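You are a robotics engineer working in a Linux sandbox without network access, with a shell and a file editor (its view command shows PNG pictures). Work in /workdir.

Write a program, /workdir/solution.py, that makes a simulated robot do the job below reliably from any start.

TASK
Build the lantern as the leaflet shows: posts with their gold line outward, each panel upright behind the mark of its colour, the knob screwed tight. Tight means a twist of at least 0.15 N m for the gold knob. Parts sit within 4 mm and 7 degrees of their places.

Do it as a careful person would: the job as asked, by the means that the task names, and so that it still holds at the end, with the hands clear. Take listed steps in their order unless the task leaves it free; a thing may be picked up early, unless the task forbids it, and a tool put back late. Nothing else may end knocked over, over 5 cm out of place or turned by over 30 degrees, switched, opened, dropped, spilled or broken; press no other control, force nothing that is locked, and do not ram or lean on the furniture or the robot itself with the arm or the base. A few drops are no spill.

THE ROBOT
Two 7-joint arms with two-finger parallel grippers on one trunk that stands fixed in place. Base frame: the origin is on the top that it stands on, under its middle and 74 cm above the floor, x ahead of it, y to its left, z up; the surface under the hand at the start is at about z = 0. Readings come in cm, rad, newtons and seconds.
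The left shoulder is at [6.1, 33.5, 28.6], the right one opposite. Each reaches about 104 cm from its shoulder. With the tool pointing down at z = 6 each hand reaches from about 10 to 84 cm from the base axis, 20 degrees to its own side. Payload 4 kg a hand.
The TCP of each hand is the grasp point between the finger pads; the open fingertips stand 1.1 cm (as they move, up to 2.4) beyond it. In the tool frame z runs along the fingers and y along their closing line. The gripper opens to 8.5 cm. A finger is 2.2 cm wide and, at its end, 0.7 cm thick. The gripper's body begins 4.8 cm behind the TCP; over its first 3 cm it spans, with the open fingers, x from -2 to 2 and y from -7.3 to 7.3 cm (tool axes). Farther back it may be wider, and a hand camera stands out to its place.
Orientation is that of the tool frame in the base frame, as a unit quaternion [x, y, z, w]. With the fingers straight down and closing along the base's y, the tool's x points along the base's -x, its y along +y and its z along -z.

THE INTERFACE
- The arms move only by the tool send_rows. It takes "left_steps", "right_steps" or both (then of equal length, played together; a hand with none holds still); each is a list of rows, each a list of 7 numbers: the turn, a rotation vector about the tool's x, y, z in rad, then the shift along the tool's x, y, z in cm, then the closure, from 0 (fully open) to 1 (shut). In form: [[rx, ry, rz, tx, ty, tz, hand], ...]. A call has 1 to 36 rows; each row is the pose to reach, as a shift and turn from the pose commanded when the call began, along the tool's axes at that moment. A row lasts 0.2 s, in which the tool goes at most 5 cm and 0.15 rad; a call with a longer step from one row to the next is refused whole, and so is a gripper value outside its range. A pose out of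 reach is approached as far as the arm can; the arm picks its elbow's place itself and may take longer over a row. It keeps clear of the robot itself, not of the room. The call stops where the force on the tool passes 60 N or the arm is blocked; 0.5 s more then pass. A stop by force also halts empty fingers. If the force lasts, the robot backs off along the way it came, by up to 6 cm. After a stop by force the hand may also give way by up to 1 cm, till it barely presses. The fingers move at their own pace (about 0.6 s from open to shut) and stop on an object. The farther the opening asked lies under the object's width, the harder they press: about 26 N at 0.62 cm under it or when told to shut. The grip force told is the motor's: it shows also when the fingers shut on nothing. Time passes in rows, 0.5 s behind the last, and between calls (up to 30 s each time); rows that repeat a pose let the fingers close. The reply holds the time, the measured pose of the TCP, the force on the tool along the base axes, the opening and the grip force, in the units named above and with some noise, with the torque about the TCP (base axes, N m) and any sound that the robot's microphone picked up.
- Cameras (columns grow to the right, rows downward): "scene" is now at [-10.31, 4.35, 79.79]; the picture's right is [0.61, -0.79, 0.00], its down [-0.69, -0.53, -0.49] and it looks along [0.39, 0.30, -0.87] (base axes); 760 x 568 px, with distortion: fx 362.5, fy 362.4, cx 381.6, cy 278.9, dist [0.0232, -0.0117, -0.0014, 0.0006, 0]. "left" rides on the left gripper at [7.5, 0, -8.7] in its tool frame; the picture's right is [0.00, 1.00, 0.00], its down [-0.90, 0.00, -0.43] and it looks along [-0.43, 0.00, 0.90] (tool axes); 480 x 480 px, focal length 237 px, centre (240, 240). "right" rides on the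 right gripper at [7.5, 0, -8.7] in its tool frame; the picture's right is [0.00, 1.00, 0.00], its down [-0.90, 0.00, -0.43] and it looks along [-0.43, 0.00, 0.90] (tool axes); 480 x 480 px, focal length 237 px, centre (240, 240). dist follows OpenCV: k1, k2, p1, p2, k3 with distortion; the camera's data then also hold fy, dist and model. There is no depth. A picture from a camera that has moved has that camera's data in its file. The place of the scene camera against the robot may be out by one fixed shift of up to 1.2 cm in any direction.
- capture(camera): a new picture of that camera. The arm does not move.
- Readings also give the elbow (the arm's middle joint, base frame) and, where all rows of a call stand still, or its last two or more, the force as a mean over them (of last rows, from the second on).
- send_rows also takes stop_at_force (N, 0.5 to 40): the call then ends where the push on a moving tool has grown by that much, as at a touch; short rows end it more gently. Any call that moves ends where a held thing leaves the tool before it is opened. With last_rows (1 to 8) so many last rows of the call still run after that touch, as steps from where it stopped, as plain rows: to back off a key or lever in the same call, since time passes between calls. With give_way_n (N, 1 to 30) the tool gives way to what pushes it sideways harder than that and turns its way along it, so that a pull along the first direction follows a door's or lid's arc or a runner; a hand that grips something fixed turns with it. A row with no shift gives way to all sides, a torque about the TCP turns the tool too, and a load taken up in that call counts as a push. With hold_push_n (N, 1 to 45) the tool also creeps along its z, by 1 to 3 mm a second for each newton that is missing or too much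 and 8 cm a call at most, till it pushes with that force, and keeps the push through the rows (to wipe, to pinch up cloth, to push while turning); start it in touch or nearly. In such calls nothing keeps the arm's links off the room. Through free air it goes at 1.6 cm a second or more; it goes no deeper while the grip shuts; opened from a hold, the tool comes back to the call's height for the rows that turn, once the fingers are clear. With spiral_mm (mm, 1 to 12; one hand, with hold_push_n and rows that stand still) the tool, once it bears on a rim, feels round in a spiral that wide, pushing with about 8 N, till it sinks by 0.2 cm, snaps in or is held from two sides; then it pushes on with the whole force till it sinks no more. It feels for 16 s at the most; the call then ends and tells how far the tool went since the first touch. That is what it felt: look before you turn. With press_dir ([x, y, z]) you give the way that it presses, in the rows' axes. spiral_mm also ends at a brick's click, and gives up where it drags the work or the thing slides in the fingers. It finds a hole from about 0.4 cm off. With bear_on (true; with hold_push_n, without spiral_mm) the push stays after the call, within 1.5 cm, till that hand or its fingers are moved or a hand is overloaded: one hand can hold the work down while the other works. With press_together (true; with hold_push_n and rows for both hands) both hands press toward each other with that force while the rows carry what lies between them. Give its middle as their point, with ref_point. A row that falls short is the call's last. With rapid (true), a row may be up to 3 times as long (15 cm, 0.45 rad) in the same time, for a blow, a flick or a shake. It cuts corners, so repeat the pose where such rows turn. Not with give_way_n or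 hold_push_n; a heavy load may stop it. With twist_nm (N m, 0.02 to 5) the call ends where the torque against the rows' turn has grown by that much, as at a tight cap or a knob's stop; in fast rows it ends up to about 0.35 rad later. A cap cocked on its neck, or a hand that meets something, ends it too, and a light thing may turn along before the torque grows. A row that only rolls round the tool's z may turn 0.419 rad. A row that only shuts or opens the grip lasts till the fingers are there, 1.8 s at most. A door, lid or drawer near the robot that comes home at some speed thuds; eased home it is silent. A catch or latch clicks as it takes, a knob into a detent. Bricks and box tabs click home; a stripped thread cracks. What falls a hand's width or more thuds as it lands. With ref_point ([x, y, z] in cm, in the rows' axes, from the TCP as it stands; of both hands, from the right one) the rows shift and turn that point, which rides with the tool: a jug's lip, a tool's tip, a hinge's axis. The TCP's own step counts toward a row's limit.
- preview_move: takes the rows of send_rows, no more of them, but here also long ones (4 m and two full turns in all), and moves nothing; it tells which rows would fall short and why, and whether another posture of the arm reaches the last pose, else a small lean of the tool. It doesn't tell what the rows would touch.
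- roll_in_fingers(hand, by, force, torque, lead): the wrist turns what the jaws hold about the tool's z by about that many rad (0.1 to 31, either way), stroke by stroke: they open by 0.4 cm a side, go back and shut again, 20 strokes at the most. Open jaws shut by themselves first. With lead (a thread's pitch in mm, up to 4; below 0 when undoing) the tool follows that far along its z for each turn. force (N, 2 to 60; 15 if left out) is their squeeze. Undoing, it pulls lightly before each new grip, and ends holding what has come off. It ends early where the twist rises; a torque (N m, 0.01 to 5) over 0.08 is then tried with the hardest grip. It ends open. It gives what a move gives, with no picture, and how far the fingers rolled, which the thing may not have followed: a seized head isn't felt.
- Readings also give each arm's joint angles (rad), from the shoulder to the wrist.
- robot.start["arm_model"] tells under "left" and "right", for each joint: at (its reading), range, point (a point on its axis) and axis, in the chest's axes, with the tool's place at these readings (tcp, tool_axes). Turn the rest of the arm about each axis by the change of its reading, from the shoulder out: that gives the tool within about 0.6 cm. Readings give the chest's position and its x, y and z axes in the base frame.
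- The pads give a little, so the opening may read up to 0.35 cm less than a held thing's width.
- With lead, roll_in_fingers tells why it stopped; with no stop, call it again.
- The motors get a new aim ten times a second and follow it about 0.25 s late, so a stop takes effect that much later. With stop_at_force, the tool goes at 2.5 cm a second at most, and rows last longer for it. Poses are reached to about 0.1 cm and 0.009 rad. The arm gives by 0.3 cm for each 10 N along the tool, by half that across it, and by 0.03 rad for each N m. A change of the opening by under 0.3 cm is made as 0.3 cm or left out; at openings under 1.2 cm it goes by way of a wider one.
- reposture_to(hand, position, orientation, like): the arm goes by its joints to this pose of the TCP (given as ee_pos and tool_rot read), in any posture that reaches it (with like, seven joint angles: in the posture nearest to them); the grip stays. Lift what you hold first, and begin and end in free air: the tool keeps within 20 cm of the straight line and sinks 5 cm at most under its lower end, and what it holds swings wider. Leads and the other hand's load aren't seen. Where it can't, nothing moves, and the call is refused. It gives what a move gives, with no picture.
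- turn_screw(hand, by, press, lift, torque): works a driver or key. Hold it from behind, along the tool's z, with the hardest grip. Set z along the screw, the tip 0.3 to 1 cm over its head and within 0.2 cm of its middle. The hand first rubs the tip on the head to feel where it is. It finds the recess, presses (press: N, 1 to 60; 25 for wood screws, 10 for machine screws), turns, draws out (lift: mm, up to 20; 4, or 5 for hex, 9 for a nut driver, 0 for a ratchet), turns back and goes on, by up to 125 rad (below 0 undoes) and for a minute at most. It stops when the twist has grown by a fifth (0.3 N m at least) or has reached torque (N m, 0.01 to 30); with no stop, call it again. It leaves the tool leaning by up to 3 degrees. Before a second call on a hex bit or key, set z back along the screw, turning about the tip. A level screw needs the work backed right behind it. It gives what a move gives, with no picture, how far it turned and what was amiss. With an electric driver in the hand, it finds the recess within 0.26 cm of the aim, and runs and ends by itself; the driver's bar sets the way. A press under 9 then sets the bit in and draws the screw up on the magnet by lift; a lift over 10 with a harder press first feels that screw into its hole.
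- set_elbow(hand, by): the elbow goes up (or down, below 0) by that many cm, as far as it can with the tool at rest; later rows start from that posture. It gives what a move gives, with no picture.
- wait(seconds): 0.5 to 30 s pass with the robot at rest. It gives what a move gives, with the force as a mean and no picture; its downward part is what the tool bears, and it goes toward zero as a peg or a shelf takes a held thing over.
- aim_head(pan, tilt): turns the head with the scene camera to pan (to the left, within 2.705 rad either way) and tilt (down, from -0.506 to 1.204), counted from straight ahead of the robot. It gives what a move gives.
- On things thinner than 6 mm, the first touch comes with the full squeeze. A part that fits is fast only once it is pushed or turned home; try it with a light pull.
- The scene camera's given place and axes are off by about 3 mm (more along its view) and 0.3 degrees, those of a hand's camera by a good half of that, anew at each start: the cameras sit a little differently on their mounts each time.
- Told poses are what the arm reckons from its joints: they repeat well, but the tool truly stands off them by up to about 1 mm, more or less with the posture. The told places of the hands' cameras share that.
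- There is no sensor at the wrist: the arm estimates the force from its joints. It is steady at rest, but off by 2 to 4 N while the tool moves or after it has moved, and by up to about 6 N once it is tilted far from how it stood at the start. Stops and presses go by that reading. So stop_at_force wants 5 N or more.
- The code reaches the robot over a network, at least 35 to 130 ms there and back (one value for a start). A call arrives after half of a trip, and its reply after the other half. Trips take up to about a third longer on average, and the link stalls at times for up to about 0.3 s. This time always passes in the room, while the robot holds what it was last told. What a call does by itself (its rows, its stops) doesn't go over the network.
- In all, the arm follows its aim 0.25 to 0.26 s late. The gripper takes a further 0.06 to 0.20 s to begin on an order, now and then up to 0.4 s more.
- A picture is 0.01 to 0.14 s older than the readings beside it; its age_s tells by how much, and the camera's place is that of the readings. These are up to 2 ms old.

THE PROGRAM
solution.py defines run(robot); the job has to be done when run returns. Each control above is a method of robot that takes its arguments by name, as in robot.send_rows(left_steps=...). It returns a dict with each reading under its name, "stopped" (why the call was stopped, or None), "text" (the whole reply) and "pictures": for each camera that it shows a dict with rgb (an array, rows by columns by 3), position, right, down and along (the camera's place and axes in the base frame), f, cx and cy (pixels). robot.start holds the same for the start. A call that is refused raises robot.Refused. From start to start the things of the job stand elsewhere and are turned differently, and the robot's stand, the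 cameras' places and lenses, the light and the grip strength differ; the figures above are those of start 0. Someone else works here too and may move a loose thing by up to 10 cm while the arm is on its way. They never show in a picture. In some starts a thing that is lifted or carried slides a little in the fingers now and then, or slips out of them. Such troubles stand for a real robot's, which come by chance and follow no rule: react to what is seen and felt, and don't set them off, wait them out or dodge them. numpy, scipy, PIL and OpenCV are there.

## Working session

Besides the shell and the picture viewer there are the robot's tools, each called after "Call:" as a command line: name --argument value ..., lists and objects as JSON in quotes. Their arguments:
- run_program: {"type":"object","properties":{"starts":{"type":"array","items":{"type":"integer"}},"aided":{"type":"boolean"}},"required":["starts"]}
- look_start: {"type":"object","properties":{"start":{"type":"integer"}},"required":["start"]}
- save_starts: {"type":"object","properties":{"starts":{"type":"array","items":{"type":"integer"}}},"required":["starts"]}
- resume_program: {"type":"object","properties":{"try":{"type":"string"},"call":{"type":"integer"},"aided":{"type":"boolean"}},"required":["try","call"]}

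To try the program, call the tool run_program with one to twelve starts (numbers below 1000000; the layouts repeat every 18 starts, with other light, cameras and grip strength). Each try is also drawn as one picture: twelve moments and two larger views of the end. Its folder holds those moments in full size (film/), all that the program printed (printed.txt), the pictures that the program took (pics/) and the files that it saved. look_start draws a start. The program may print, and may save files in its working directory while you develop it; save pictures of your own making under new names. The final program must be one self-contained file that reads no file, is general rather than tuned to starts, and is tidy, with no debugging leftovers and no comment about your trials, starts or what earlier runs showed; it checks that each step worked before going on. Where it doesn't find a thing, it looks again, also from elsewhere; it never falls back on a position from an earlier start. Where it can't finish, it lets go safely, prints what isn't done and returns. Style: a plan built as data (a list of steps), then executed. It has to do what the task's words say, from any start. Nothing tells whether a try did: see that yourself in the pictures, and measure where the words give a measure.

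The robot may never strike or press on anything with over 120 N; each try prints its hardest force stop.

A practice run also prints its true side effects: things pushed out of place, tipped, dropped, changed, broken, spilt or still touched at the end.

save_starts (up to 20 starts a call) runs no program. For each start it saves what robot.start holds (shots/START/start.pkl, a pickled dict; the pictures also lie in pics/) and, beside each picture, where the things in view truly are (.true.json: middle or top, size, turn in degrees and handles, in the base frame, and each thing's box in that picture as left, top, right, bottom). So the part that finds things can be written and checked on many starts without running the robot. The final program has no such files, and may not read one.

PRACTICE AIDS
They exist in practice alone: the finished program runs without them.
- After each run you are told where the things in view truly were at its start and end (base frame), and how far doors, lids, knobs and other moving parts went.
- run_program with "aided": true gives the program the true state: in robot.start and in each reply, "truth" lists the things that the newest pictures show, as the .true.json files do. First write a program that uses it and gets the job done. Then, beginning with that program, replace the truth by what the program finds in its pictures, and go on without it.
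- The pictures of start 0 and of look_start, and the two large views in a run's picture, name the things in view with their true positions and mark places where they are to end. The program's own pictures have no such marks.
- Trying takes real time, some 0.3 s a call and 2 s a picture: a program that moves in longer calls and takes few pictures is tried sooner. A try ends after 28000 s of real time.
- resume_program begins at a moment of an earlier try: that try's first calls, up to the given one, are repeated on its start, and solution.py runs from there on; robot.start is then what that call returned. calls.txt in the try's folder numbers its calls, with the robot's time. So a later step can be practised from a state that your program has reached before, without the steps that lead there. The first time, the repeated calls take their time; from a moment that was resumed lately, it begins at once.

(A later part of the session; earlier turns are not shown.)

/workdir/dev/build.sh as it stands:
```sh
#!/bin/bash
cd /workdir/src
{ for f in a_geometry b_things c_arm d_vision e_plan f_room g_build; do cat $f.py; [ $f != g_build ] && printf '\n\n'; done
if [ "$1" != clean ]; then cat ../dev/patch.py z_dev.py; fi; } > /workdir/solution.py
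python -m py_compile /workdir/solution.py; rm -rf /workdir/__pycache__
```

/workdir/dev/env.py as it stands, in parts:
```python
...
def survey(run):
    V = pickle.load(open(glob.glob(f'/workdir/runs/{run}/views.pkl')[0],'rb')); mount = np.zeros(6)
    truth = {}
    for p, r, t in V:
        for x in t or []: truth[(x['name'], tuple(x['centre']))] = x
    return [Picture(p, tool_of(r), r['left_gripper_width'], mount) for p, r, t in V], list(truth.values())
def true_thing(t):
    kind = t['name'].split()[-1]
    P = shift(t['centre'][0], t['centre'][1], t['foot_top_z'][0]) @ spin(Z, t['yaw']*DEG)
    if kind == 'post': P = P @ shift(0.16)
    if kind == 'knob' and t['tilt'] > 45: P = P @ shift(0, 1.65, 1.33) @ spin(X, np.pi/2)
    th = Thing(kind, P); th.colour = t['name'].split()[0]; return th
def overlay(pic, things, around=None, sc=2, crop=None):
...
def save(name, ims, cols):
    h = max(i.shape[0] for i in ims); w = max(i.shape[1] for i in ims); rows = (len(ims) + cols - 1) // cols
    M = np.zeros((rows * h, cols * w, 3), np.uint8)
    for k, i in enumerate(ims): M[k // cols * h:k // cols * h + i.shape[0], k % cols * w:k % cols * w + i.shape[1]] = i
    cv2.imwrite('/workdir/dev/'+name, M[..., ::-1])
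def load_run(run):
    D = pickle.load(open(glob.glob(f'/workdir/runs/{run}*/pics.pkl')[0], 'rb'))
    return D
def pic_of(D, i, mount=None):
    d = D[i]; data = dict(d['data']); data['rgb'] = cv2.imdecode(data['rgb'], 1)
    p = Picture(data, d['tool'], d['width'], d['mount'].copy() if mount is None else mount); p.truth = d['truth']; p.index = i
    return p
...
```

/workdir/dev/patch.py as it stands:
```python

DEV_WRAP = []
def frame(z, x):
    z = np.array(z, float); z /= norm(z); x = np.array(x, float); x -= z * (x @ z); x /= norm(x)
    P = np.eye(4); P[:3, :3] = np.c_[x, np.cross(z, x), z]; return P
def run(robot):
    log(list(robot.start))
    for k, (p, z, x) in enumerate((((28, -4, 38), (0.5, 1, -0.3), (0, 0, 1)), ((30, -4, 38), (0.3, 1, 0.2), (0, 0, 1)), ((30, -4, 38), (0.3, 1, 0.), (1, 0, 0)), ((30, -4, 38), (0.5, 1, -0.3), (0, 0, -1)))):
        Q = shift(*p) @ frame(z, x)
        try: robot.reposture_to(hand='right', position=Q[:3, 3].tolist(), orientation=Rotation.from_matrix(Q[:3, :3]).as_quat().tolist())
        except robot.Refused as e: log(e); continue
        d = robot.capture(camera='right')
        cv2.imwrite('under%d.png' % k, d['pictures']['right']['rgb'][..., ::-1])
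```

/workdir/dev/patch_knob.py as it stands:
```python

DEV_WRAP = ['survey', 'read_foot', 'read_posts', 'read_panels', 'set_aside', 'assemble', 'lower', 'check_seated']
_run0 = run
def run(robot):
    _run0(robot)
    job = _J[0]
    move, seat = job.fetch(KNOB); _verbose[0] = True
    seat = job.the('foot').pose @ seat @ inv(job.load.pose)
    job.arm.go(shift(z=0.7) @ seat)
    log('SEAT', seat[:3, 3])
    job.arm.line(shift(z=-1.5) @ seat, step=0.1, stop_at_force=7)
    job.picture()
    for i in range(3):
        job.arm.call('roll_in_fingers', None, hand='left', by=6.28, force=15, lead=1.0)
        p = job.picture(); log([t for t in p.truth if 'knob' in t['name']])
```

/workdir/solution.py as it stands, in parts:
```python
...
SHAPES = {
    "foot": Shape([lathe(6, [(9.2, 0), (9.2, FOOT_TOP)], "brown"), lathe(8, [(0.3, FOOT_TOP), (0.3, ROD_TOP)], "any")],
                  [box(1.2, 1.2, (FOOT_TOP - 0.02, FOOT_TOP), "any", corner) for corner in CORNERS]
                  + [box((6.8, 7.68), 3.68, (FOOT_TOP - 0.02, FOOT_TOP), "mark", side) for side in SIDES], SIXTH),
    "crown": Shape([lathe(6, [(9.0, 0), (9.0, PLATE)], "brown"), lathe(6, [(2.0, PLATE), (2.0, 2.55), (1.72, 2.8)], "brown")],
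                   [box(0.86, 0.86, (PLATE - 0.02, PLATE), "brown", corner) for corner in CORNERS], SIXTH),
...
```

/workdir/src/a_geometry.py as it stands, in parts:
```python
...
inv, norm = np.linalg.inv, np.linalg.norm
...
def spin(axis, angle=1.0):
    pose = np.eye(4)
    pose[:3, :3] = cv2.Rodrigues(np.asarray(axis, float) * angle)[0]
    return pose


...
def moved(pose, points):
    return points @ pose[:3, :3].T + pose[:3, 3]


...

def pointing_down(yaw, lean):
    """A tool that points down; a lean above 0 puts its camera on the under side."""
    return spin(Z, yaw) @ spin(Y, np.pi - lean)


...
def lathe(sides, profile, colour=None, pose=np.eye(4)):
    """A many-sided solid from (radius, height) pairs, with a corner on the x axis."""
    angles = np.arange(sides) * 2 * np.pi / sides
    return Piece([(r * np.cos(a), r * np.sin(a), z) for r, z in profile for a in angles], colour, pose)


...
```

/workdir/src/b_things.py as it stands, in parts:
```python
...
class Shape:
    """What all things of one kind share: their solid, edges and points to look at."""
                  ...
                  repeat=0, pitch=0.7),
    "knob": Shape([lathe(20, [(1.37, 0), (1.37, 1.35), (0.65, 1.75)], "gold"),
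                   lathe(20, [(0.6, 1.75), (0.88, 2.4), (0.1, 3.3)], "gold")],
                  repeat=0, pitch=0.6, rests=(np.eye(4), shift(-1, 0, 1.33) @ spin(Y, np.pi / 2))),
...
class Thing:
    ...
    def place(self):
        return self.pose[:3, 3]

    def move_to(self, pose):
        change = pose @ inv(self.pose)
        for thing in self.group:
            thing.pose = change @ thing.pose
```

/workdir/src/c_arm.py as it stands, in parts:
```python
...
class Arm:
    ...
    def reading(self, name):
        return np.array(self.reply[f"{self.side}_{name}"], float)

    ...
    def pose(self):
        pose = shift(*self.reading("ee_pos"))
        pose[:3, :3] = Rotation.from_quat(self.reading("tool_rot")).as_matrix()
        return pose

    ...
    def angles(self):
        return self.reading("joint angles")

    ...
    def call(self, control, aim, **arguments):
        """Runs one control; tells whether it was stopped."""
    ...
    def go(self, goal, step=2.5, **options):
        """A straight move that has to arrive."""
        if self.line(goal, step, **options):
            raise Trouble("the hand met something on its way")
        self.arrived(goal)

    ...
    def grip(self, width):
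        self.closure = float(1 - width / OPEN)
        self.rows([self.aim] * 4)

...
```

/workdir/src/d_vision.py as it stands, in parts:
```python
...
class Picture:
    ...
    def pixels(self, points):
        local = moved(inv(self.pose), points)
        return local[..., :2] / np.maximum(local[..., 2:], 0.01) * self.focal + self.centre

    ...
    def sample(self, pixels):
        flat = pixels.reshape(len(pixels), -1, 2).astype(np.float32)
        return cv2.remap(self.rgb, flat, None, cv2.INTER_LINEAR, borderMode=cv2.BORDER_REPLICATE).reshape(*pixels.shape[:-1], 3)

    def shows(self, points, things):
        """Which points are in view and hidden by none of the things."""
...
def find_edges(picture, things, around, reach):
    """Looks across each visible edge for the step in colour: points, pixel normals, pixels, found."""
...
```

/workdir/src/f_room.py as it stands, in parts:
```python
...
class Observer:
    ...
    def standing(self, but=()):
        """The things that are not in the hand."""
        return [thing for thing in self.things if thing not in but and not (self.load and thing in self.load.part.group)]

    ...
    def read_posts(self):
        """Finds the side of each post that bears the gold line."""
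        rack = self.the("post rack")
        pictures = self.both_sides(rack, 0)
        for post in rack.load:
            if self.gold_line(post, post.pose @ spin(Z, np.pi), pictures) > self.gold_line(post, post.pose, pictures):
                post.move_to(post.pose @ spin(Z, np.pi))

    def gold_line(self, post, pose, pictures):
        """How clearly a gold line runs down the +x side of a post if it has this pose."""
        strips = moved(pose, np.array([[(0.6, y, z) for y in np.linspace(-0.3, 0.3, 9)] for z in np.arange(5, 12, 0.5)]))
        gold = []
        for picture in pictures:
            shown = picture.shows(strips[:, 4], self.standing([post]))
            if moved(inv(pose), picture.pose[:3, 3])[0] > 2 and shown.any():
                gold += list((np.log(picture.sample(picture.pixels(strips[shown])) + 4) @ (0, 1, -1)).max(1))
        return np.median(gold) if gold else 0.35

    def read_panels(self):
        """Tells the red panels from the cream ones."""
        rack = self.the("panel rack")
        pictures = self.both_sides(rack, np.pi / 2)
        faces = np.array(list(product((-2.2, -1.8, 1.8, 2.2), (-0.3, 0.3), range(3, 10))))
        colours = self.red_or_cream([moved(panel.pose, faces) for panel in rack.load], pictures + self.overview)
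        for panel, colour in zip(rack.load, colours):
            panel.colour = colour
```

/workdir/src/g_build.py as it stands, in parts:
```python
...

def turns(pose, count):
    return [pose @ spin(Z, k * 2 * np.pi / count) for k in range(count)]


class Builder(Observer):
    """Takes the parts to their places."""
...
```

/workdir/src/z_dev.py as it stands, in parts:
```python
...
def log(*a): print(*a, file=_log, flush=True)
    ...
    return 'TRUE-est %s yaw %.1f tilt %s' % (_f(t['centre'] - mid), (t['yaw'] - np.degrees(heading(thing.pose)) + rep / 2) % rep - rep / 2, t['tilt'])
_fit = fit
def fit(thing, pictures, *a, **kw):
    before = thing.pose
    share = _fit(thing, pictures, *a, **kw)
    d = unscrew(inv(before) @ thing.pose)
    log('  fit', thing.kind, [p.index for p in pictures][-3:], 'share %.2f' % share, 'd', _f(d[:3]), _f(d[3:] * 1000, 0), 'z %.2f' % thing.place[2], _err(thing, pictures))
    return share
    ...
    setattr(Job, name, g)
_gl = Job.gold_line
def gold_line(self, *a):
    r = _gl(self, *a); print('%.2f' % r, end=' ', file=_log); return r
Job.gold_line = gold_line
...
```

View /workdir/dev/o.png

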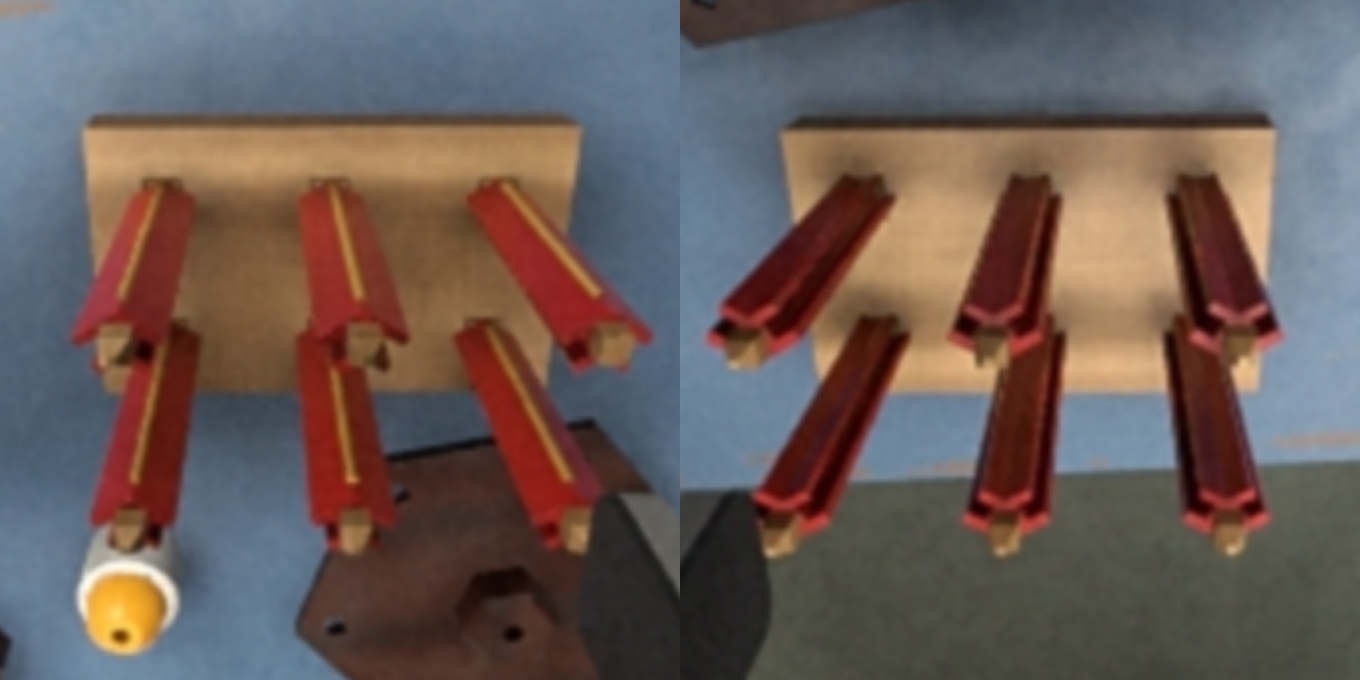

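```bash
cd /workdir; python - <<'EOF'
p='src/f_room.py'; s=open(p).read()
i=s.index("        for post in rack.load:\n            if self.gold_line"); j=s.index("    def read_panels")
s=s[:i]+'''        for post in rack.load:
            post.move_to(max(turns(post.pose, 2), key=lambda pose: self.facing(post, pose, pictures)))

    def facing(self, post, pose, pictures):
        """How well a post in this pose agrees with the pictures, by its gold line and by its grooves."""
        strips = moved(pose, np.array([[(0.6, y, z) for y in np.linspace(-0.3, 0.3, 9)] for z in np.arange(4, 11, 0.5)]))
        gold = []
        for picture in pictures:
            shown = picture.shows(strips[:, 4], self.standing([post]))
            if moved(inv(pose), picture.pose[:3, 3])[0] > 2 and shown.any():
                gold += list((picture.sample(picture.pixels(strips[shown])) @ (0, 1, -1)).max(1) / 100)
        post.move_to(pose)
        return np.median(gold or [0.25]) + fit(post, pictures, self.things, (0.1, 0.1, 0, 0, 0, 0.02), reaches=(2, 1.5))

'''+s[j:]
open(p,'w').write(s)
p='src/g_build.py'; s=open(p).read()
t='''def turns(pose, count):
    return [pose @ spin(Z, k * 2 * np.pi / count) for k in range(count)]


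'''
s=s.replace(t,''); open(p,'w').write(s)
p='src/a_geometry.py'; s=open(p).read()
s=s.replace("def pointing_down",t+"def pointing_down"); open(p,'w').write(s)
p='src/z_dev.py'; s=open(p).read()
s=s.replace("gold_line","facing").replace("r = _gl(self, *a); print(","_quiet[0] = True; r = _gl(self, *a); _quiet[0] = False; print(").replace("_fit = fit\n","_fit = fit; _quiet = [False]\n").replace("    log('  fit'","    if not _quiet[0]: log('  fit'")
open(p,'w').write(s)
EOF
cp dev/patch_knob.py dev/patch.py; dev/build.sh
```

```text
(no output)
```

Call:
run_program --starts '[3]' --aided true

```text
start 3: the program ran to its end; ended at 1111 s after 571 calls; force stops 0; side effects: none; picture: runs/017_start3/film.png
truly, at the start (base frame, cm): lantern foot middle [52.1, 47.7, 9.9], turned 53.0 degrees; lantern lamp middle [58.9, 62.2, 2.4], turned 121.0 degrees; lantern post middle [57.7, 83.1, 7.6], turned 132.0 degrees; red lantern panel middle [25.3, 55.4, 6.0], turned -130.0 degrees; lantern post middle [53.6, 79.4, 7.6], turned 132.0 degrees; cream lantern panel middle [19.9, 48.9, 6.0], turned -130.0 degrees; lantern post middle [49.5, 75.7, 7.6], turned 132.0 degrees; red lantern panel middle [28.4, 52.8, 6.0], turned -130.0 degrees; lantern post middle [61.0, 79.4, 7.6], turned 132.0 degrees; cream lantern panel middle [23.0, 46.4, 6.0], turned -130.0 degrees; lantern post middle [57.0, 75.7, 7.6], turned 132.0 degrees; red lantern panel middle [31.4, 50.2, 6.0], turned -130.0 degrees; lantern post middle [52.9, 72.0, 7.6], turned 132.0 degrees; cream lantern panel middle [26.0, 43.8, 6.0], turned -130.0 degrees; lantern crown middle [71.6, 71.4, 1.4], turned -126.0 degrees; lantern roof middle [29.4, 28.9, 2.3], turned -133.0 degrees
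truly, at the end (base frame, cm): lantern foot middle [52.0, 47.7, 9.9], turned 53.0 degrees; lantern post middle [45.0, 48.7, 7.4], turned 173.0 degrees; lantern post middle [49.3, 54.3, 7.4], turned 113.0 degrees; lantern post middle [54.8, 41.2, 7.4], turned -67.0 degrees; cream lantern panel middle [51.3, 41.6, 7.4], turned -7.0 degrees; red lantern panel middle [46.3, 45.4, 7.4], turned 113.0 degrees; lantern post middle [47.7, 42.1, 7.4], turned -128.0 degrees; cream lantern panel middle [47.1, 51.6, 7.4], turned 53.0 degrees; lantern crown middle [52.0, 47.7, 14.4], turned -127.0 degrees; lantern roof middle [52.0, 47.8, 16.8], turned -68.0 degrees; gold knob middle [52.0, 47.7, 21.0], turned -54.0 degrees; lantern leaflet middle [69.3, 26.4, 13.3], turned -132.0 degrees; panel holder middle [25.8, 49.5, 1.1], turned -130.0 degrees; post holder middle [55.2, 77.6, 1.1], turned -138.0 degrees; lantern carton middle [43.7, -4.8, 6.0], turned -132.0 degrees
```

```bash
cd /workdir; L=runs/017_start3/log.txt; grep -A2 READ_POSTS $L | tail -1; awk '/ASSEMBLE.*roof/{f=1} f' $L | cut -c1-420 | tail -32; tail -12 runs/017_start3/calls.txt;  cat > dev/t9.py <<'EOF'
exec(open('/workdir/dev/env.py').read())
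D = load_run('017_start3'); ims=[]
for i in range(len(D)-6, len(D)):
    p = pic_of(D,i); t=[t for t in p.truth if 'knob' in t['name']][0]; th=true_thing(t)
    ims.append(cv2.resize(overlay(p,[th],sc=4,crop=(th.place+(0,0,1.4),70)),(400,400),interpolation=cv2.INTER_AREA))
save('o.png', ims, 3)
EOF
python dev/t9.py
```

```text
1.26 0.50 1.26 0.61 1.18 0.63 1.21 0.64 1.31 0.67 1.28 0.77 READ_PANELS #36
ASSEMBLE #507 roof
 moves roof ['2.0@12'] q [0.19 0.49 0.00 2.31 0.01 0.56 0.02] [-0.38 0.63 0.00 1.32 -0.11 1.37 -0.51] 0.5s
  fit roof [129, 130] share 0.86 d [0.20 0.02 0.00] [0 0 2] z 0.00 TRUE-est [0.02 0.02 0.00] yaw -0.1 tilt 0
  fit foot [131, 132, 133] share 0.73 d [0.05 -0.03 0.00] [0 0 -12] z 0.00 TRUE-est [0.05 -0.05 0.05] yaw 0.8 tilt 0
  agree foot 0.23
  fit roof [134] share 0.93 d [0.08 -0.02 -0.04] [0 -1 5] z 21.95 TRUE-est [-0.05 0.01 -0.05] yaw -0.0 tilt 0
LOWER #528
CHECK_SEATED #537 roof
  fit foot [135, 136] share 0.82 d [-0.02 0.01 0.00] [0 0 0] z 0.00 TRUE-est [0.07 -0.03 0.05] yaw 0.8 tilt 0
  agree foot 0.28
  fit roof [135, 136] share 0.92 d [-0.01 -0.01 0.01] [2 -5 -3] z 14.51 TRUE-est [0.04 -0.02 -0.01] yaw -0.0 tilt 0
 moves knob ['0.7@0'] q [-0.65 0.67 0.00 1.99 -0.00 0.48 -1.97] [-0.31 0.48 0.00 1.50 0.00 1.16 2.54] 0.4s
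  fit knob [137, 138] share 0.72 d [0.03 0.26 0.00] [0 0 1] z 0.00 TRUE-est [0.01 -0.07 0.05] yaw 0.0 tilt 0
  fit foot [139, 140, 141] share 0.75 d [0.00 -0.03 0.00] [0 0 10] z 0.00 TRUE-est [0.04 -0.01 0.05] yaw 0.3 tilt 0
  agree foot 0.29
  fit knob [142] share 0.47 d [0.00 -0.01 0.25] [0 0 -0] z 22.90 TRUE-est [-0.06 0.03 -0.25] yaw 0.0 tilt 0
   #563 send t1011 [52.07 47.69 22.87] e [0.03 -0.02 -0.00] F [-1 1 1] w 2.64
SEAT [52.045 47.712 22.17 ]
   #564 send t1014 [52.02 47.68 22.38] e [-0.02 -0.03 1.71] F [-0 1 1] w 2.64 TOUCH
   #566 roll t1046 [52.05 47.73 22.26] e  F [-0 -2 -0] w 4.08 fingers rolled: 6.283 strokes: 3
[{'name': 'gold knob', 'centre': [52.0, 47.7, 21.2], 'size': [2.8, 2.7, 3.3], 'yaw': -55.0, 'tilt': 0, 'foot_top_z': [19.6, 22.9]}]
   #568 roll t1078 [52.05 47.73 22.21] e  F [0 -1 -0] w 4.08 fingers rolled: 6.283 strokes: 3
[{'name': 'gold knob', 'centre': [52.0, 47.7, 21.1], 'size': [2.8, 2.7, 3.3], 'yaw': -55.0, 'tilt': 0, 'foot_top_z': [19.5, 22.8]}]
   #570 roll t1111 [52.04 47.73 22.08] e  F [-2 -0 2] w 4.08 fingers rolled: 6.283 strokes: 3
[{'name': 'gold knob', 'centre': [52.0, 47.7, 21.0], 'size': [2.8, 2.7, 3.3], 'yaw': -54.0, 'tilt': 0, 'foot_top_z': [19.4, 22.7]}]
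END mount [ 0.142 -0.022 -0.057 -0.001  0.002  0.   ] cpu 83 wall 720
560 1007.0 s capture
561 1009.3 s send_rows
562 1009.7 s capture
563 1011.0 s send_rows
564 1013.8 s send_rows
565 1013.8 s capture
566 1046.2 s roll_in_fingers
567 1046.3 s capture
568 1078.3 s roll_in_fingers
569 1078.4 s capture
570 1110.7 s roll_in_fingers
571 1110.7 s capture
```

View /workdir/dev/o.png

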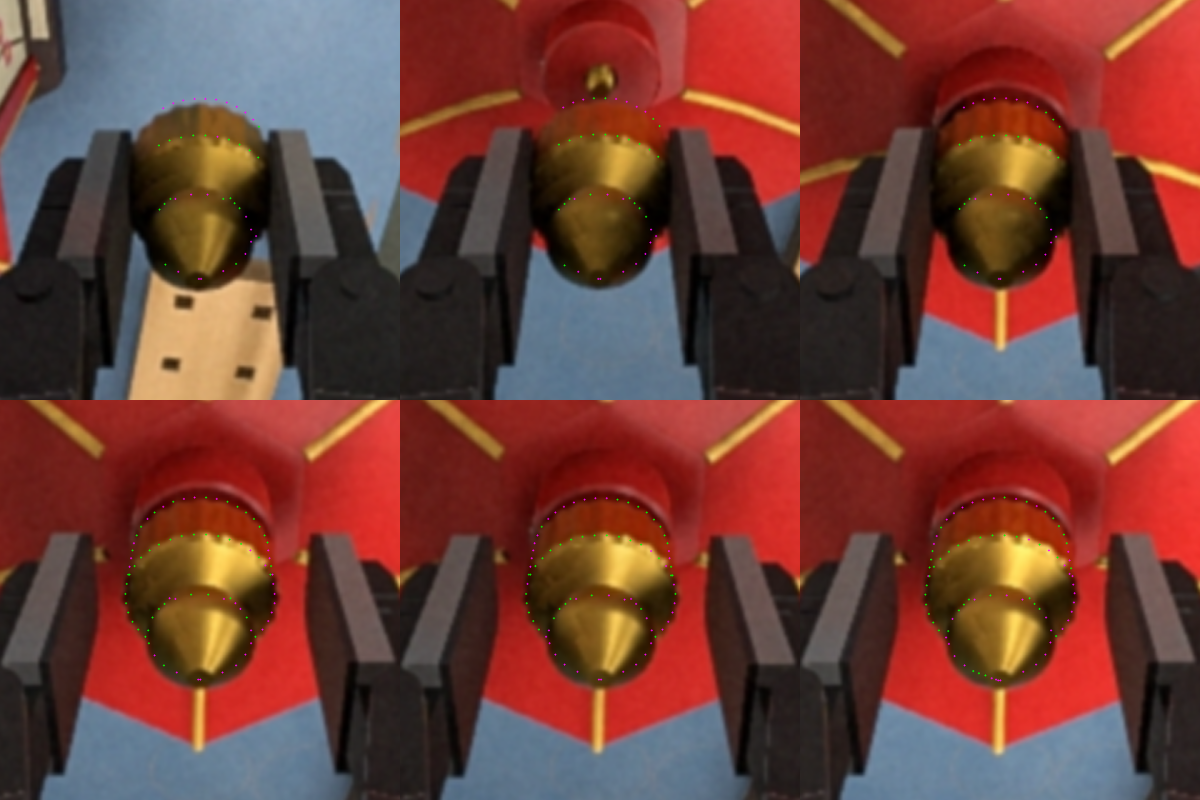

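```bash
cd /workdir; cat > dev/patch.py <<'EOF'

DEV_WRAP = []
def run(robot):
    job = Builder(robot); _verbose[0] = True
    for i in range(2):
        job.arm.call('roll_in_fingers', None, hand='left', by=31, force=15, lead=1.0, torque=0.22)
        log(job.arm.reply['text']); log({k: v for k, v in job.arm.reply.items() if not k.startswith(('left', 'right', 'text'))})
        p = job.picture(); log([t for t in p.truth if t['name'].split()[-1] in ('knob', 'foot', 'roof')])
EOF
dev/build.sh
cat > dev/t9.py <<'EOF'
exec(open('/workdir/dev/env.py').read())
D = load_run('017_start3')
def knob(v): return Shape([lathe(20, [(v[0], 0), (v[0], v[1]), (v[2], v[3])], "gold"), lathe(20, [(v[2], v[3]), (v[4], v[5]), (v[6], v[7]), (v[8], 3.3)], "gold")], repeat=0, pitch=0.6)
groups = [[pic_of(D,137), pic_of(D,138)], [pic_of(D,141)], [pic_of(D,142)], [pic_of(D,145)]]
E = [survey('010_start%d'%s) for s in (1,2)]
def score(v, show=False):
    SHAPES['knob'] = knob(v); tot = []; ims=[]
    for g, pics in enumerate(groups):
        th = true_thing([t for t in pics[0].truth if 'knob' in t['name']][0]); p0 = th.place.copy()
        fit(th, pics, [th], (.02,.02,.008,0,0,0), reaches=(4,2))
        for p in pics:
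            pt, n, px, f = find_edges(p, [th], [th], 3); m = ((px - p.pixels(pt))*n).sum(1)
            tot.append(np.mean(np.exp(-(m/1.2)**2)*f))
            if show: ims.append(cv2.resize(overlay(p,[th],sc=5,crop=(th.place+(0,0,1.4),35 if g==0 else 50)),(350,350),interpolation=cv2.INTER_AREA))
        if show: print(th.place - p0)
    if show: save('o.png', ims, 5); print(np.round(tot,2))
    return np.mean(tot)
v = np.array([1.37, 1.35, .65, 1.75, .95, 2.25, .85, 2.7, 0.1]); best = score(v); print(best)
for step in (.1,.05,.03):
    for i in range(9):
        for s in (1,-1):
            for _ in range(3):
                w = v.copy(); w[i] += s*step; sc = score(w) if w[8] > 0.02 else 0
                if sc > best: v, best = w, sc
                else: break
print(v, best); score(v, True)
EOF
python dev/t9.py
```

```text
0.6735938326421949
[1.37 1.35 0.6  1.8  0.85 2.28 0.85 2.75 0.1 ] 0.7290421236997935
[-0.005  0.03  -0.   ]
[0.009 0.008 0.001]
[-0.005 -0.003 -0.001]
[-0.007 -0.006 -0.001]
[0.81 0.8  0.6  0.75 0.69]
```

View /workdir/dev/o.png

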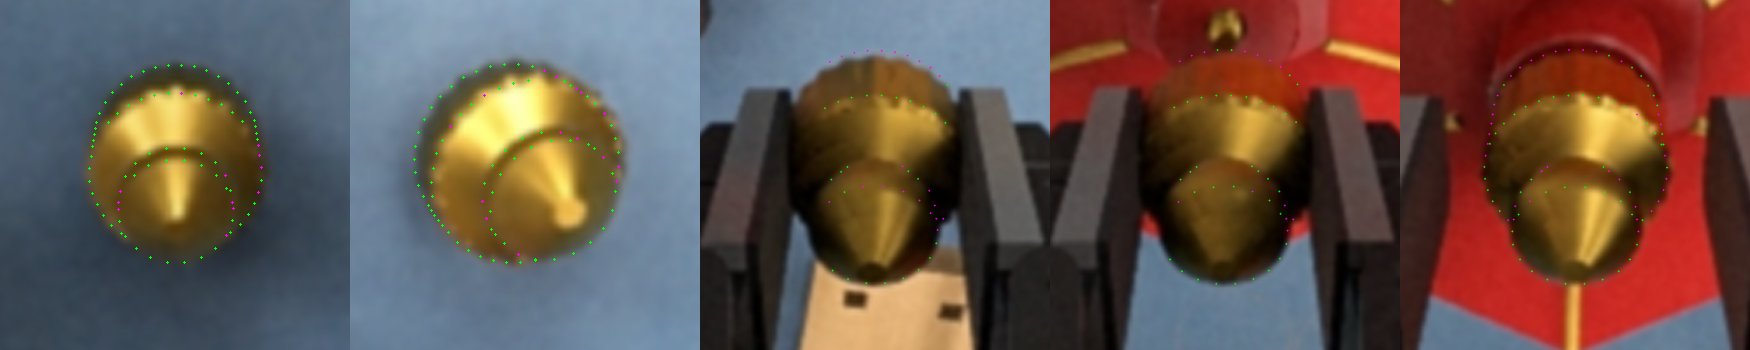

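Call:
resume_program --try "017_start3" --call 570 --aided true

```text
start 3: the program ran to its end; ended at 1207 s after 4 calls; force stops 0; side effects: none; picture: runs/018_start3/film.png
truly, at the start (base frame, cm): lantern foot middle [52.1, 47.7, 9.9], turned 53.0 degrees; lantern lamp middle [58.9, 62.2, 2.4], turned 121.0 degrees; lantern post middle [57.7, 83.1, 7.6], turned 132.0 degrees; red lantern panel middle [25.3, 55.4, 6.0], turned -130.0 degrees; lantern post middle [53.6, 79.4, 7.6], turned 132.0 degrees; cream lantern panel middle [19.9, 48.9, 6.0], turned -130.0 degrees; lantern post middle [49.5, 75.7, 7.6], turned 132.0 degrees; red lantern panel middle [28.4, 52.8, 6.0], turned -130.0 degrees; lantern post middle [61.0, 79.4, 7.6], turned 132.0 degrees; cream lantern panel middle [23.0, 46.4, 6.0], turned -130.0 degrees; lantern post middle [57.0, 75.7, 7.6], turned 132.0 degrees; red lantern panel middle [31.4, 50.2, 6.0], turned -130.0 degrees; lantern post middle [52.9, 72.0, 7.6], turned 132.0 degrees; cream lantern panel middle [26.0, 43.8, 6.0], turned -130.0 degrees; lantern crown middle [71.6, 71.4, 1.4], turned -126.0 degrees; lantern roof middle [29.4, 28.9, 2.3], turned -133.0 degrees
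truly, at the end (base frame, cm): lantern foot middle [52.0, 47.7, 9.9], turned 52.0 degrees; lantern post middle [45.0, 48.6, 7.4], turned 173.0 degrees; lantern post middle [49.3, 54.3, 7.4], turned 113.0 degrees; lantern post middle [54.8, 41.2, 7.4], turned -68.0 degrees; cream lantern panel middle [51.3, 41.6, 7.4], turned -8.0 degrees; red lantern panel middle [46.3, 45.4, 7.4], turned 113.0 degrees; lantern post middle [47.7, 42.1, 7.4], turned -128.0 degrees; cream lantern panel middle [47.1, 51.5, 7.4], turned 52.0 degrees; lantern crown middle [52.0, 47.7, 14.4], turned -127.0 degrees; lantern roof middle [52.0, 47.7, 16.8], turned -68.0 degrees; gold knob middle [52.0, 47.7, 20.7], turned 28.0 degrees; lantern leaflet middle [69.3, 26.4, 13.3], turned -132.0 degrees; panel holder middle [25.8, 49.5, 1.1], turned -130.0 degrees; post holder middle [55.2, 77.6, 1.1], turned -138.0 degrees; lantern carton middle [43.7, -4.8, 6.0], turned -132.0 degrees
```

```bash
cd /workdir; grep -v '^right\|^chest\|^head\|joint\|elbow' runs/018_start3/log.txt | cut -c1-600; cat runs/018_start3/printed.txt | head
```

```text
   #1 roll t1170 [52.06 47.72 21.85] e  F [-0 1 0] w 4.08 fingers rolled: 13.614 strokes: 5
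time_s: 1170.5
left_ee_pos: [52.06, 47.72, 21.85]
left_tool_rot: [0.062, 0.998, -0.001, 0.003]
left_wrist_force: [-0.4, 1.0, 0.3]
left_mean force: [-0.46, 1.04, 0.37]
left_ft_torque: [-0.15, -0.07, 0.09]
left_gripper_width: 4.08
left_finger_force: 0.1
fingers rolled: 13.614
strokes: 5
{'stopped': None, 'time_s': 1170.5, 'chest position': [-0.01, -0.01, 28.59], 'chest axes': [[1.0, 0.0, 0.0], [0.0, 1.0, 0.0], [0.0, 0.0, 1.0]], 'head pan, tilt': [0.62, 0.984], 'fingers rolled': 13.614, 'strokes': 5, 'truth': [{'name': 'lantern foot', 'centre': [52.0, 47.7, 9.9], 'size': [18.4, 15.9, 19.7], 'yaw': 52.0, 'tilt': 0, 'foot_top_z': [0.0, 19.7]}, {'name': 'lantern lamp', 'centre': [52.0, 47.8, 4.4], 'size': [4.0, 3.8, 4.8], 'yaw': -66.0, 'tilt': 0, 'foot_top_z': [2.0, 6.8]}, {'name': 'lantern post', 'centre': [45.0, 48.6, 7.4], 'size': [1.6, 2.2, 13.6], 'yaw': 173.0, 'tilt': 0, 'fo
[{'name': 'lantern foot', 'centre': [52.0, 47.7, 9.9], 'size': [18.4, 15.9, 19.7], 'yaw': 52.0, 'tilt': 0, 'foot_top_z': [0.0, 19.7]}, {'name': 'lantern roof', 'centre': [52.0, 47.7, 16.8], 'size': [20.0, 17.3, 4.6], 'yaw': -68.0, 'tilt': 0, 'foot_top_z': [14.5, 19.1]}, {'name': 'gold knob', 'centre': [52.0, 47.7, 20.8], 'size': [2.8, 2.7, 3.3], 'yaw': -115.0, 'tilt': 0, 'foot_top_z': [19.1, 22.4]}]
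   #3 roll t1207 [52.02 47.70 21.82] e  F [-0 -0 0] w 4.08 fingers rolled: 3.368 strokes: 4 stopped: the twist at the wrist rose to the torque asked for
time_s: 1206.9
left_ee_pos: [52.02, 47.7, 21.82]
left_tool_rot: [0.927, -0.375, 0.002, 0.0]
left_wrist_force: [-0.2, -0.1, 0.0]
left_mean force: [-0.22, -0.1, 0.03]
left_ft_torque: [-0.04, -0.13, 0.07]
left_gripper_width: 4.08
left_finger_force: 0.2
fingers rolled: 3.368
strokes: 4
stopped: the twist at the wrist rose to the torque asked for
{'stopped': 'the twist at the wrist rose to the torque asked for', 'time_s': 1206.9, 'chest position': [-0.01, -0.01, 28.59], 'chest axes': [[1.0, 0.0, 0.0], [0.0, 1.0, 0.0], [0.0, 0.0, 1.0]], 'head pan, tilt': [0.62, 0.984], 'fingers rolled': 3.368, 'strokes': 4, 'truth': [{'name': 'lantern foot', 'centre': [52.0, 47.7, 9.9], 'size': [18.4, 15.9, 19.7], 'yaw': 52.0, 'tilt': 0, 'foot_top_z': [0.0, 19.7]}, {'name': 'lantern lamp', 'centre': [52.0, 47.8, 4.4], 'size': [4.0, 3.8, 4.8], 'yaw': -66.0, 'tilt': 0, 'foot_top_z': [2.0, 6.8]}, {'name': 'lantern post', 'centre': [45.0, 48.6, 7.4], 'size'
[{'name': 'lantern foot', 'centre': [52.0, 47.7, 9.9], 'size': [18.4, 15.9, 19.7], 'yaw': 52.0, 'tilt': 0, 'foot_top_z': [0.0, 19.7]}, {'name': 'lantern roof', 'centre': [52.0, 47.7, 16.8], 'size': [20.0, 17.3, 4.6], 'yaw': -68.0, 'tilt': 0, 'foot_top_z': [14.5, 19.1]}, {'name': 'gold knob', 'centre': [52.0, 47.7, 20.7], 'size': [2.8, 2.7, 3.3], 'yaw': 28.0, 'tilt': 0, 'foot_top_z': [19.1, 22.4]}]
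END mount [] cpu 2 wall 121
```

```bash
cd /workdir; python - <<'EOF'
p='src/b_things.py'; s=open(p).read()
s=s.replace('''lathe(20, [(1.37, 0), (1.37, 1.35), (0.65, 1.75)], "gold")''','''lathe(20, [(1.28, 0), (1.37, 0.12), (1.37, 1.35), (0.6, 1.8)], "gold")''').replace('''[(0.6, 1.75), (0.88, 2.4), (0.1, 3.3)]''','''[(0.6, 1.8), (0.88, 2.28), (0.85, 2.72), (0.15, 3.3)]''')
open(p,'w').write(s)
EOF
cat > dev/patch.py <<'EOF'

DEV_WRAP = []
def run(robot):
    job = Builder(robot); arm = job.arm
    def st(tag):
        tr = arm.reply.get('truth') or []
        log(tag, 'T', arm.reading('ft_torque'), 'F', arm.reading('wrist_force'), 'z', arm.pose[2, 3], 'j7', arm.angles[6], 'w', arm.width, [(t['name'][-4:], t['yaw'], t['foot_top_z'][0]) for t in tr if t['name'][-4:] in ('foot', 'knob')], arm.reply['stopped'], [l for l in arm.reply['text'].split('\n') if 'sound' in l or 'mean' in l and 'left' in l])
    arm.call('roll_in_fingers', None, hand='left', by=31, force=15, lead=1.0, torque=0.1); st('roll')
    arm.call('roll_in_fingers', None, hand='left', by=31, force=15, lead=1.0, torque=0.1); st('roll')
    arm.closure = 0.5
    arm.go(arm.aim @ spin(Z, -2.0 if arm.angles[6] < 0.8 else -0.01)); st('back')
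    arm.grip(0); st('grip')
    arm.call('send_rows', None, left_steps=[[0, 0, 0, 0, 0, 0, 1.0]] * 8, hold_push_n=15); st('press')
    for i in range(22):
        arm.call('send_rows', None, left_steps=[[0, 0, 0.025 * min(k, 4), 0, 0, 0, 1.0] for k in range(1, 9)], hold_push_n=15); st('turn')
        job.picture(); log('   ', [(t['name'][-4:], t['yaw'], t['foot_top_z'][0]) for t in _pics[-1]['truth'] if t['name'][-4:] in ('foot', 'knob')])
EOF
dev/build.sh
```

```text
(no output)
```

Call:
resume_program --try "017_start3" --call 570 --aided true

```text
start 3: the program ran to its end; ended at 1267 s after 49 calls; force stops 0; side effects: lantern roof is still touched; lantern knob is still touched; picture: runs/019_start3/film.png
truly, at the start (base frame, cm): lantern foot middle [52.1, 47.7, 9.9], turned 53.0 degrees; lantern lamp middle [58.9, 62.2, 2.4], turned 121.0 degrees; lantern post middle [57.7, 83.1, 7.6], turned 132.0 degrees; red lantern panel middle [25.3, 55.4, 6.0], turned -130.0 degrees; lantern post middle [53.6, 79.4, 7.6], turned 132.0 degrees; cream lantern panel middle [19.9, 48.9, 6.0], turned -130.0 degrees; lantern post middle [49.5, 75.7, 7.6], turned 132.0 degrees; red lantern panel middle [28.4, 52.8, 6.0], turned -130.0 degrees; lantern post middle [61.0, 79.4, 7.6], turned 132.0 degrees; cream lantern panel middle [23.0, 46.4, 6.0], turned -130.0 degrees; lantern post middle [57.0, 75.7, 7.6], turned 132.0 degrees; red lantern panel middle [31.4, 50.2, 6.0], turned -130.0 degrees; lantern post middle [52.9, 72.0, 7.6], turned 132.0 degrees; cream lantern panel middle [26.0, 43.8, 6.0], turned -130.0 degrees; lantern crown middle [71.6, 71.4, 1.4], turned -126.0 degrees; lantern roof middle [29.4, 28.9, 2.3], turned -133.0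 degrees
truly, at the end (base frame, cm): lantern foot middle [52.1, 47.8, 9.9], turned 52.0 degrees; lantern post middle [45.1, 48.8, 7.4], turned 172.0 degrees; lantern post middle [49.5, 54.4, 7.4], turned 112.0 degrees; lantern post middle [54.7, 41.2, 7.4], turned -68.0 degrees; cream lantern panel middle [51.3, 41.7, 7.4], turned -8.0 degrees; red lantern panel middle [46.3, 45.5, 7.4], turned 112.0 degrees; lantern post middle [47.7, 42.3, 7.4], turned -129.0 degrees; cream lantern panel middle [47.2, 51.7, 7.4], turned 52.0 degrees; lantern crown middle [52.1, 47.8, 14.4], turned -129.0 degrees; lantern roof middle [52.1, 47.8, 16.8], turned -69.0 degrees; gold knob middle [52.1, 47.8, 20.7], turned -29.0 degrees; lantern leaflet middle [69.3, 26.4, 13.3], turned -132.0 degrees; panel holder middle [25.8, 49.5, 1.1], turned -130.0 degrees; post holder middle [55.2, 77.6, 1.1], turned -138.0 degrees; lantern carton middle [43.7, -4.8, 6.0], turned -132.0 degrees
```

```bash
cd /workdir; grep -v '^   #\|^    \[' runs/019_start3/log.txt | cut -c1-260; grep '#' runs/019_start3/log.txt | cut -c1-300| tail -4
```

```text
roll T [-0.2  -0.03  0.13] F [-0.5  1.3  0.8] z 21.86 j7 3.065 w 4.08 [('foot', 52.0, 0.0), ('knob', -114.0, 19.1)] None ['left_mean force: [-0.52, 1.3, 0.86]']
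roll T [ 0.01 -0.24  0.09] F [-1.3 -0.3 -0.5] z 21.85 j7 0.531 w 4.08 [('foot', 52.0, 0.0), ('knob', 54.0, 19.1)] the twist at the wrist rose to the torque asked for ['left_mean force: [-1.36, -0.35, -0.46]']
back T [-0.05 -0.17  0.11] F [-1.5  0.1 -0.4] z 21.87 j7 -1.248 w 4.35 [('foot', 52.0, 0.0), ('knob', 54.0, 19.1)] None []
grip T [-0.11 -0.14  0.12] F [-0.1  0.6 -0.3] z 21.89 j7 -1.246 w 2.72 [('foot', 52.0, 0.0), ('knob', 54.0, 19.1)] None ['left_mean force: [-0.63, 0.43, -0.27]']
press T [-0.11 -0.05  0.07] F [-4.7 -1.  13.7] z 21.89 j7 -1.244 w 2.72 [('foot', 52.0, 0.0), ('knob', 54.0, 19.1)] None ['left_mean force: [-4.63, -0.8, 13.84]']
turn T [-0.02  0.02  0.18] F [-5.  -1.8 14.3] z 21.78 j7 -1.162 w 2.68 [('foot', 52.0, 0.0), ('knob', 54.0, 19.1)] None ['left_mean force: [-5.08, -1.61, 14.34]']
turn T [-0.18  0.23  0.15] F [-3.8 -1.7 15.8] z 21.75 j7 -1.07 w 2.68 [('foot', 52.0, 0.0), ('knob', 49.0, 19.1)] None ['left_mean force: [-3.62, -1.4, 15.12]']
turn T [-0.19  0.25  0.21] F [-3.  -0.7 14.7] z 21.73 j7 -0.984 w 2.68 [('foot', 52.0, 0.0), ('knob', 44.0, 19.1)] None ['left_mean force: [-3.02, -0.79, 14.88]']
turn T [0.03 0.31 0.19] F [-2.7 -1.5 13.8] z 21.72 j7 -0.892 w 2.68 [('foot', 52.0, 0.0), ('knob', 39.0, 19.1)] None ['left_mean force: [-3.07, -1.68, 14.88]']
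turn T [-0.05  0.06  0.17] F [-4.3 -1.  14.1] z 21.7 j7 -0.801 w 2.68 [('foot', 52.0, 0.0), ('knob', 33.0, 19.1)] None ['left_mean force: [-4.24, -1.26, 14.32]']
turn T [0.1  0.15 0.23] F [-1.  -1.1 13.2] z 21.69 j7 -0.714 w 2.68 [('foot', 52.0, 0.0), ('knob', 28.0, 19.1)] None ['left_mean force: [-2.49, -1.79, 14.59]']
turn T [0.15 0.2  0.34] F [-1.9 -1.3 14.5] z 21.65 j7 -0.63 w 2.68 [('foot', 52.0, 0.0), ('knob', 23.0, 19.1)] None ['left_mean force: [-1.79, -1.28, 14.55]']
turn T [-0.08  0.12  0.42] F [-1.9 -0.7 15.5] z 21.64 j7 -0.539 w 2.68 [('foot', 52.0, 0.0), ('knob', 17.0, 19.1)] None ['left_mean force: [-1.72, -0.68, 15.47]']
turn T [-0.06 -0.02  0.28] F [-2.7  0.2 15. ] z 21.63 j7 -0.45 w 2.68 [('foot', 52.0, 0.0), ('knob', 12.0, 19.1)] None ['left_mean force: [-2.82, 0.23, 15.05]']
turn T [-0.12  0.21  0.48] F [-1.6  0.8 15.5] z 21.61 j7 -0.363 w 2.68 [('foot', 52.0, 0.0), ('knob', 7.0, 19.1)] None ['left_mean force: [-1.56, 0.48, 15.03]']
turn T [0.02 0.14 0.48] F [-2.4  0.3 14.3] z 21.6 j7 -0.272 w 2.68 [('foot', 52.0, 0.0), ('knob', 1.0, 19.1)] None ['left_mean force: [-2.42, 0.3, 14.67]']
turn T [0.02 0.14 0.58] F [-2.3 -0.4 14.7] z 21.6 j7 -0.182 w 2.72 [('foot', 52.0, 0.0), ('knob', -4.0, 19.1)] None ['left_mean force: [-2.26, -0.55, 14.95]']
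turn T [ 0.05 -0.01  0.53] F [-2.5 -0.6 13.8] z 21.58 j7 -0.101 w 2.72 [('foot', 52.0, 0.0), ('knob', -8.0, 19.1)] None ['left_mean force: [-2.62, -0.5, 14.66]']
turn T [0.22 0.05 0.4 ] F [-1.9 -1.8 15.1] z 21.48 j7 0.0 w 2.75 [('foot', 52.0, 0.0), ('knob', -9.0, 19.1)] None ['left_mean force: [-1.79, -2.06, 14.58]']
turn T [ 0.15 -0.01  0.27] F [-3.7 -1.4 16.1] z 21.4 j7 0.087 w 2.75 [('foot', 52.0, 0.0), ('knob', -13.0, 19.1)] None ['left_mean force: [-3.27, -1.17, 14.77]']
turn T [ 0.1  -0.04  0.29] F [-3.2 -1.  14.3] z 21.37 j7 0.182 w 2.79 [('foot', 52.0, 0.0), ('knob', -17.0, 19.1)] None ['left_mean force: [-3.31, -1.12, 14.69]']
turn T [ 0.05 -0.14  0.37] F [-3.6 -0.2 15.1] z 21.33 j7 0.267 w 2.79 [('foot', 52.0, 0.0), ('knob', -20.0, 19.1)] None ['left_mean force: [-3.5, -0.32, 15.0]']
turn T [ 0.09 -0.13  0.48] F [-0.6 -1.2 13.8] z 21.32 j7 0.356 w 2.79 [('foot', 52.0, 0.0), ('knob', -21.0, 19.1)] None ['left_mean force: [-2.32, -1.03, 15.09]']
turn T [-0.12 -0.03  0.39] F [-0.2 -0.5 15.1] z 21.35 j7 0.438 w 2.75 [('foot', 52.0, 0.0), ('knob', -21.0, 19.1)] None ['left_mean force: [-0.07, -0.35, 15.26]']
turn T [-0.15  0.22  0.27] F [-0.6 -0.8 16.1] z 21.4 j7 0.534 w 2.68 [('foot', 52.0, 0.0), ('knob', -21.0, 19.1)] None ['left_mean force: [-0.32, -0.51, 15.33]']
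turn T [0.01 0.16 0.38] F [-0.6 -0.1 13.9] z 21.41 j7 0.621 w 2.64 [('foot', 52.0, 0.0), ('knob', -23.0, 19.1)] None ['left_mean force: [-0.97, -0.47, 14.78]']
turn T [0.03 0.04 0.25] F [-1.6  0.  15.4] z 21.41 j7 0.712 w 2.64 [('foot', 52.0, 0.0), ('knob', -29.0, 19.1)] None ['left_mean force: [-1.76, -0.24, 15.3]']
END mount [] cpu 6 wall 230
   #1 roll t1170 [52.02 47.73 21.86] e  F [-0 1 1] w 4.08 fingers rolled: 13.614 strokes: 5
   #2 roll t1206 [52.02 47.72 21.85] e  F [-1 -0 -0] w 4.08 fingers rolled: 3.159 strokes: 4 stopped: the twist at the wrist rose to the torque asked for
```

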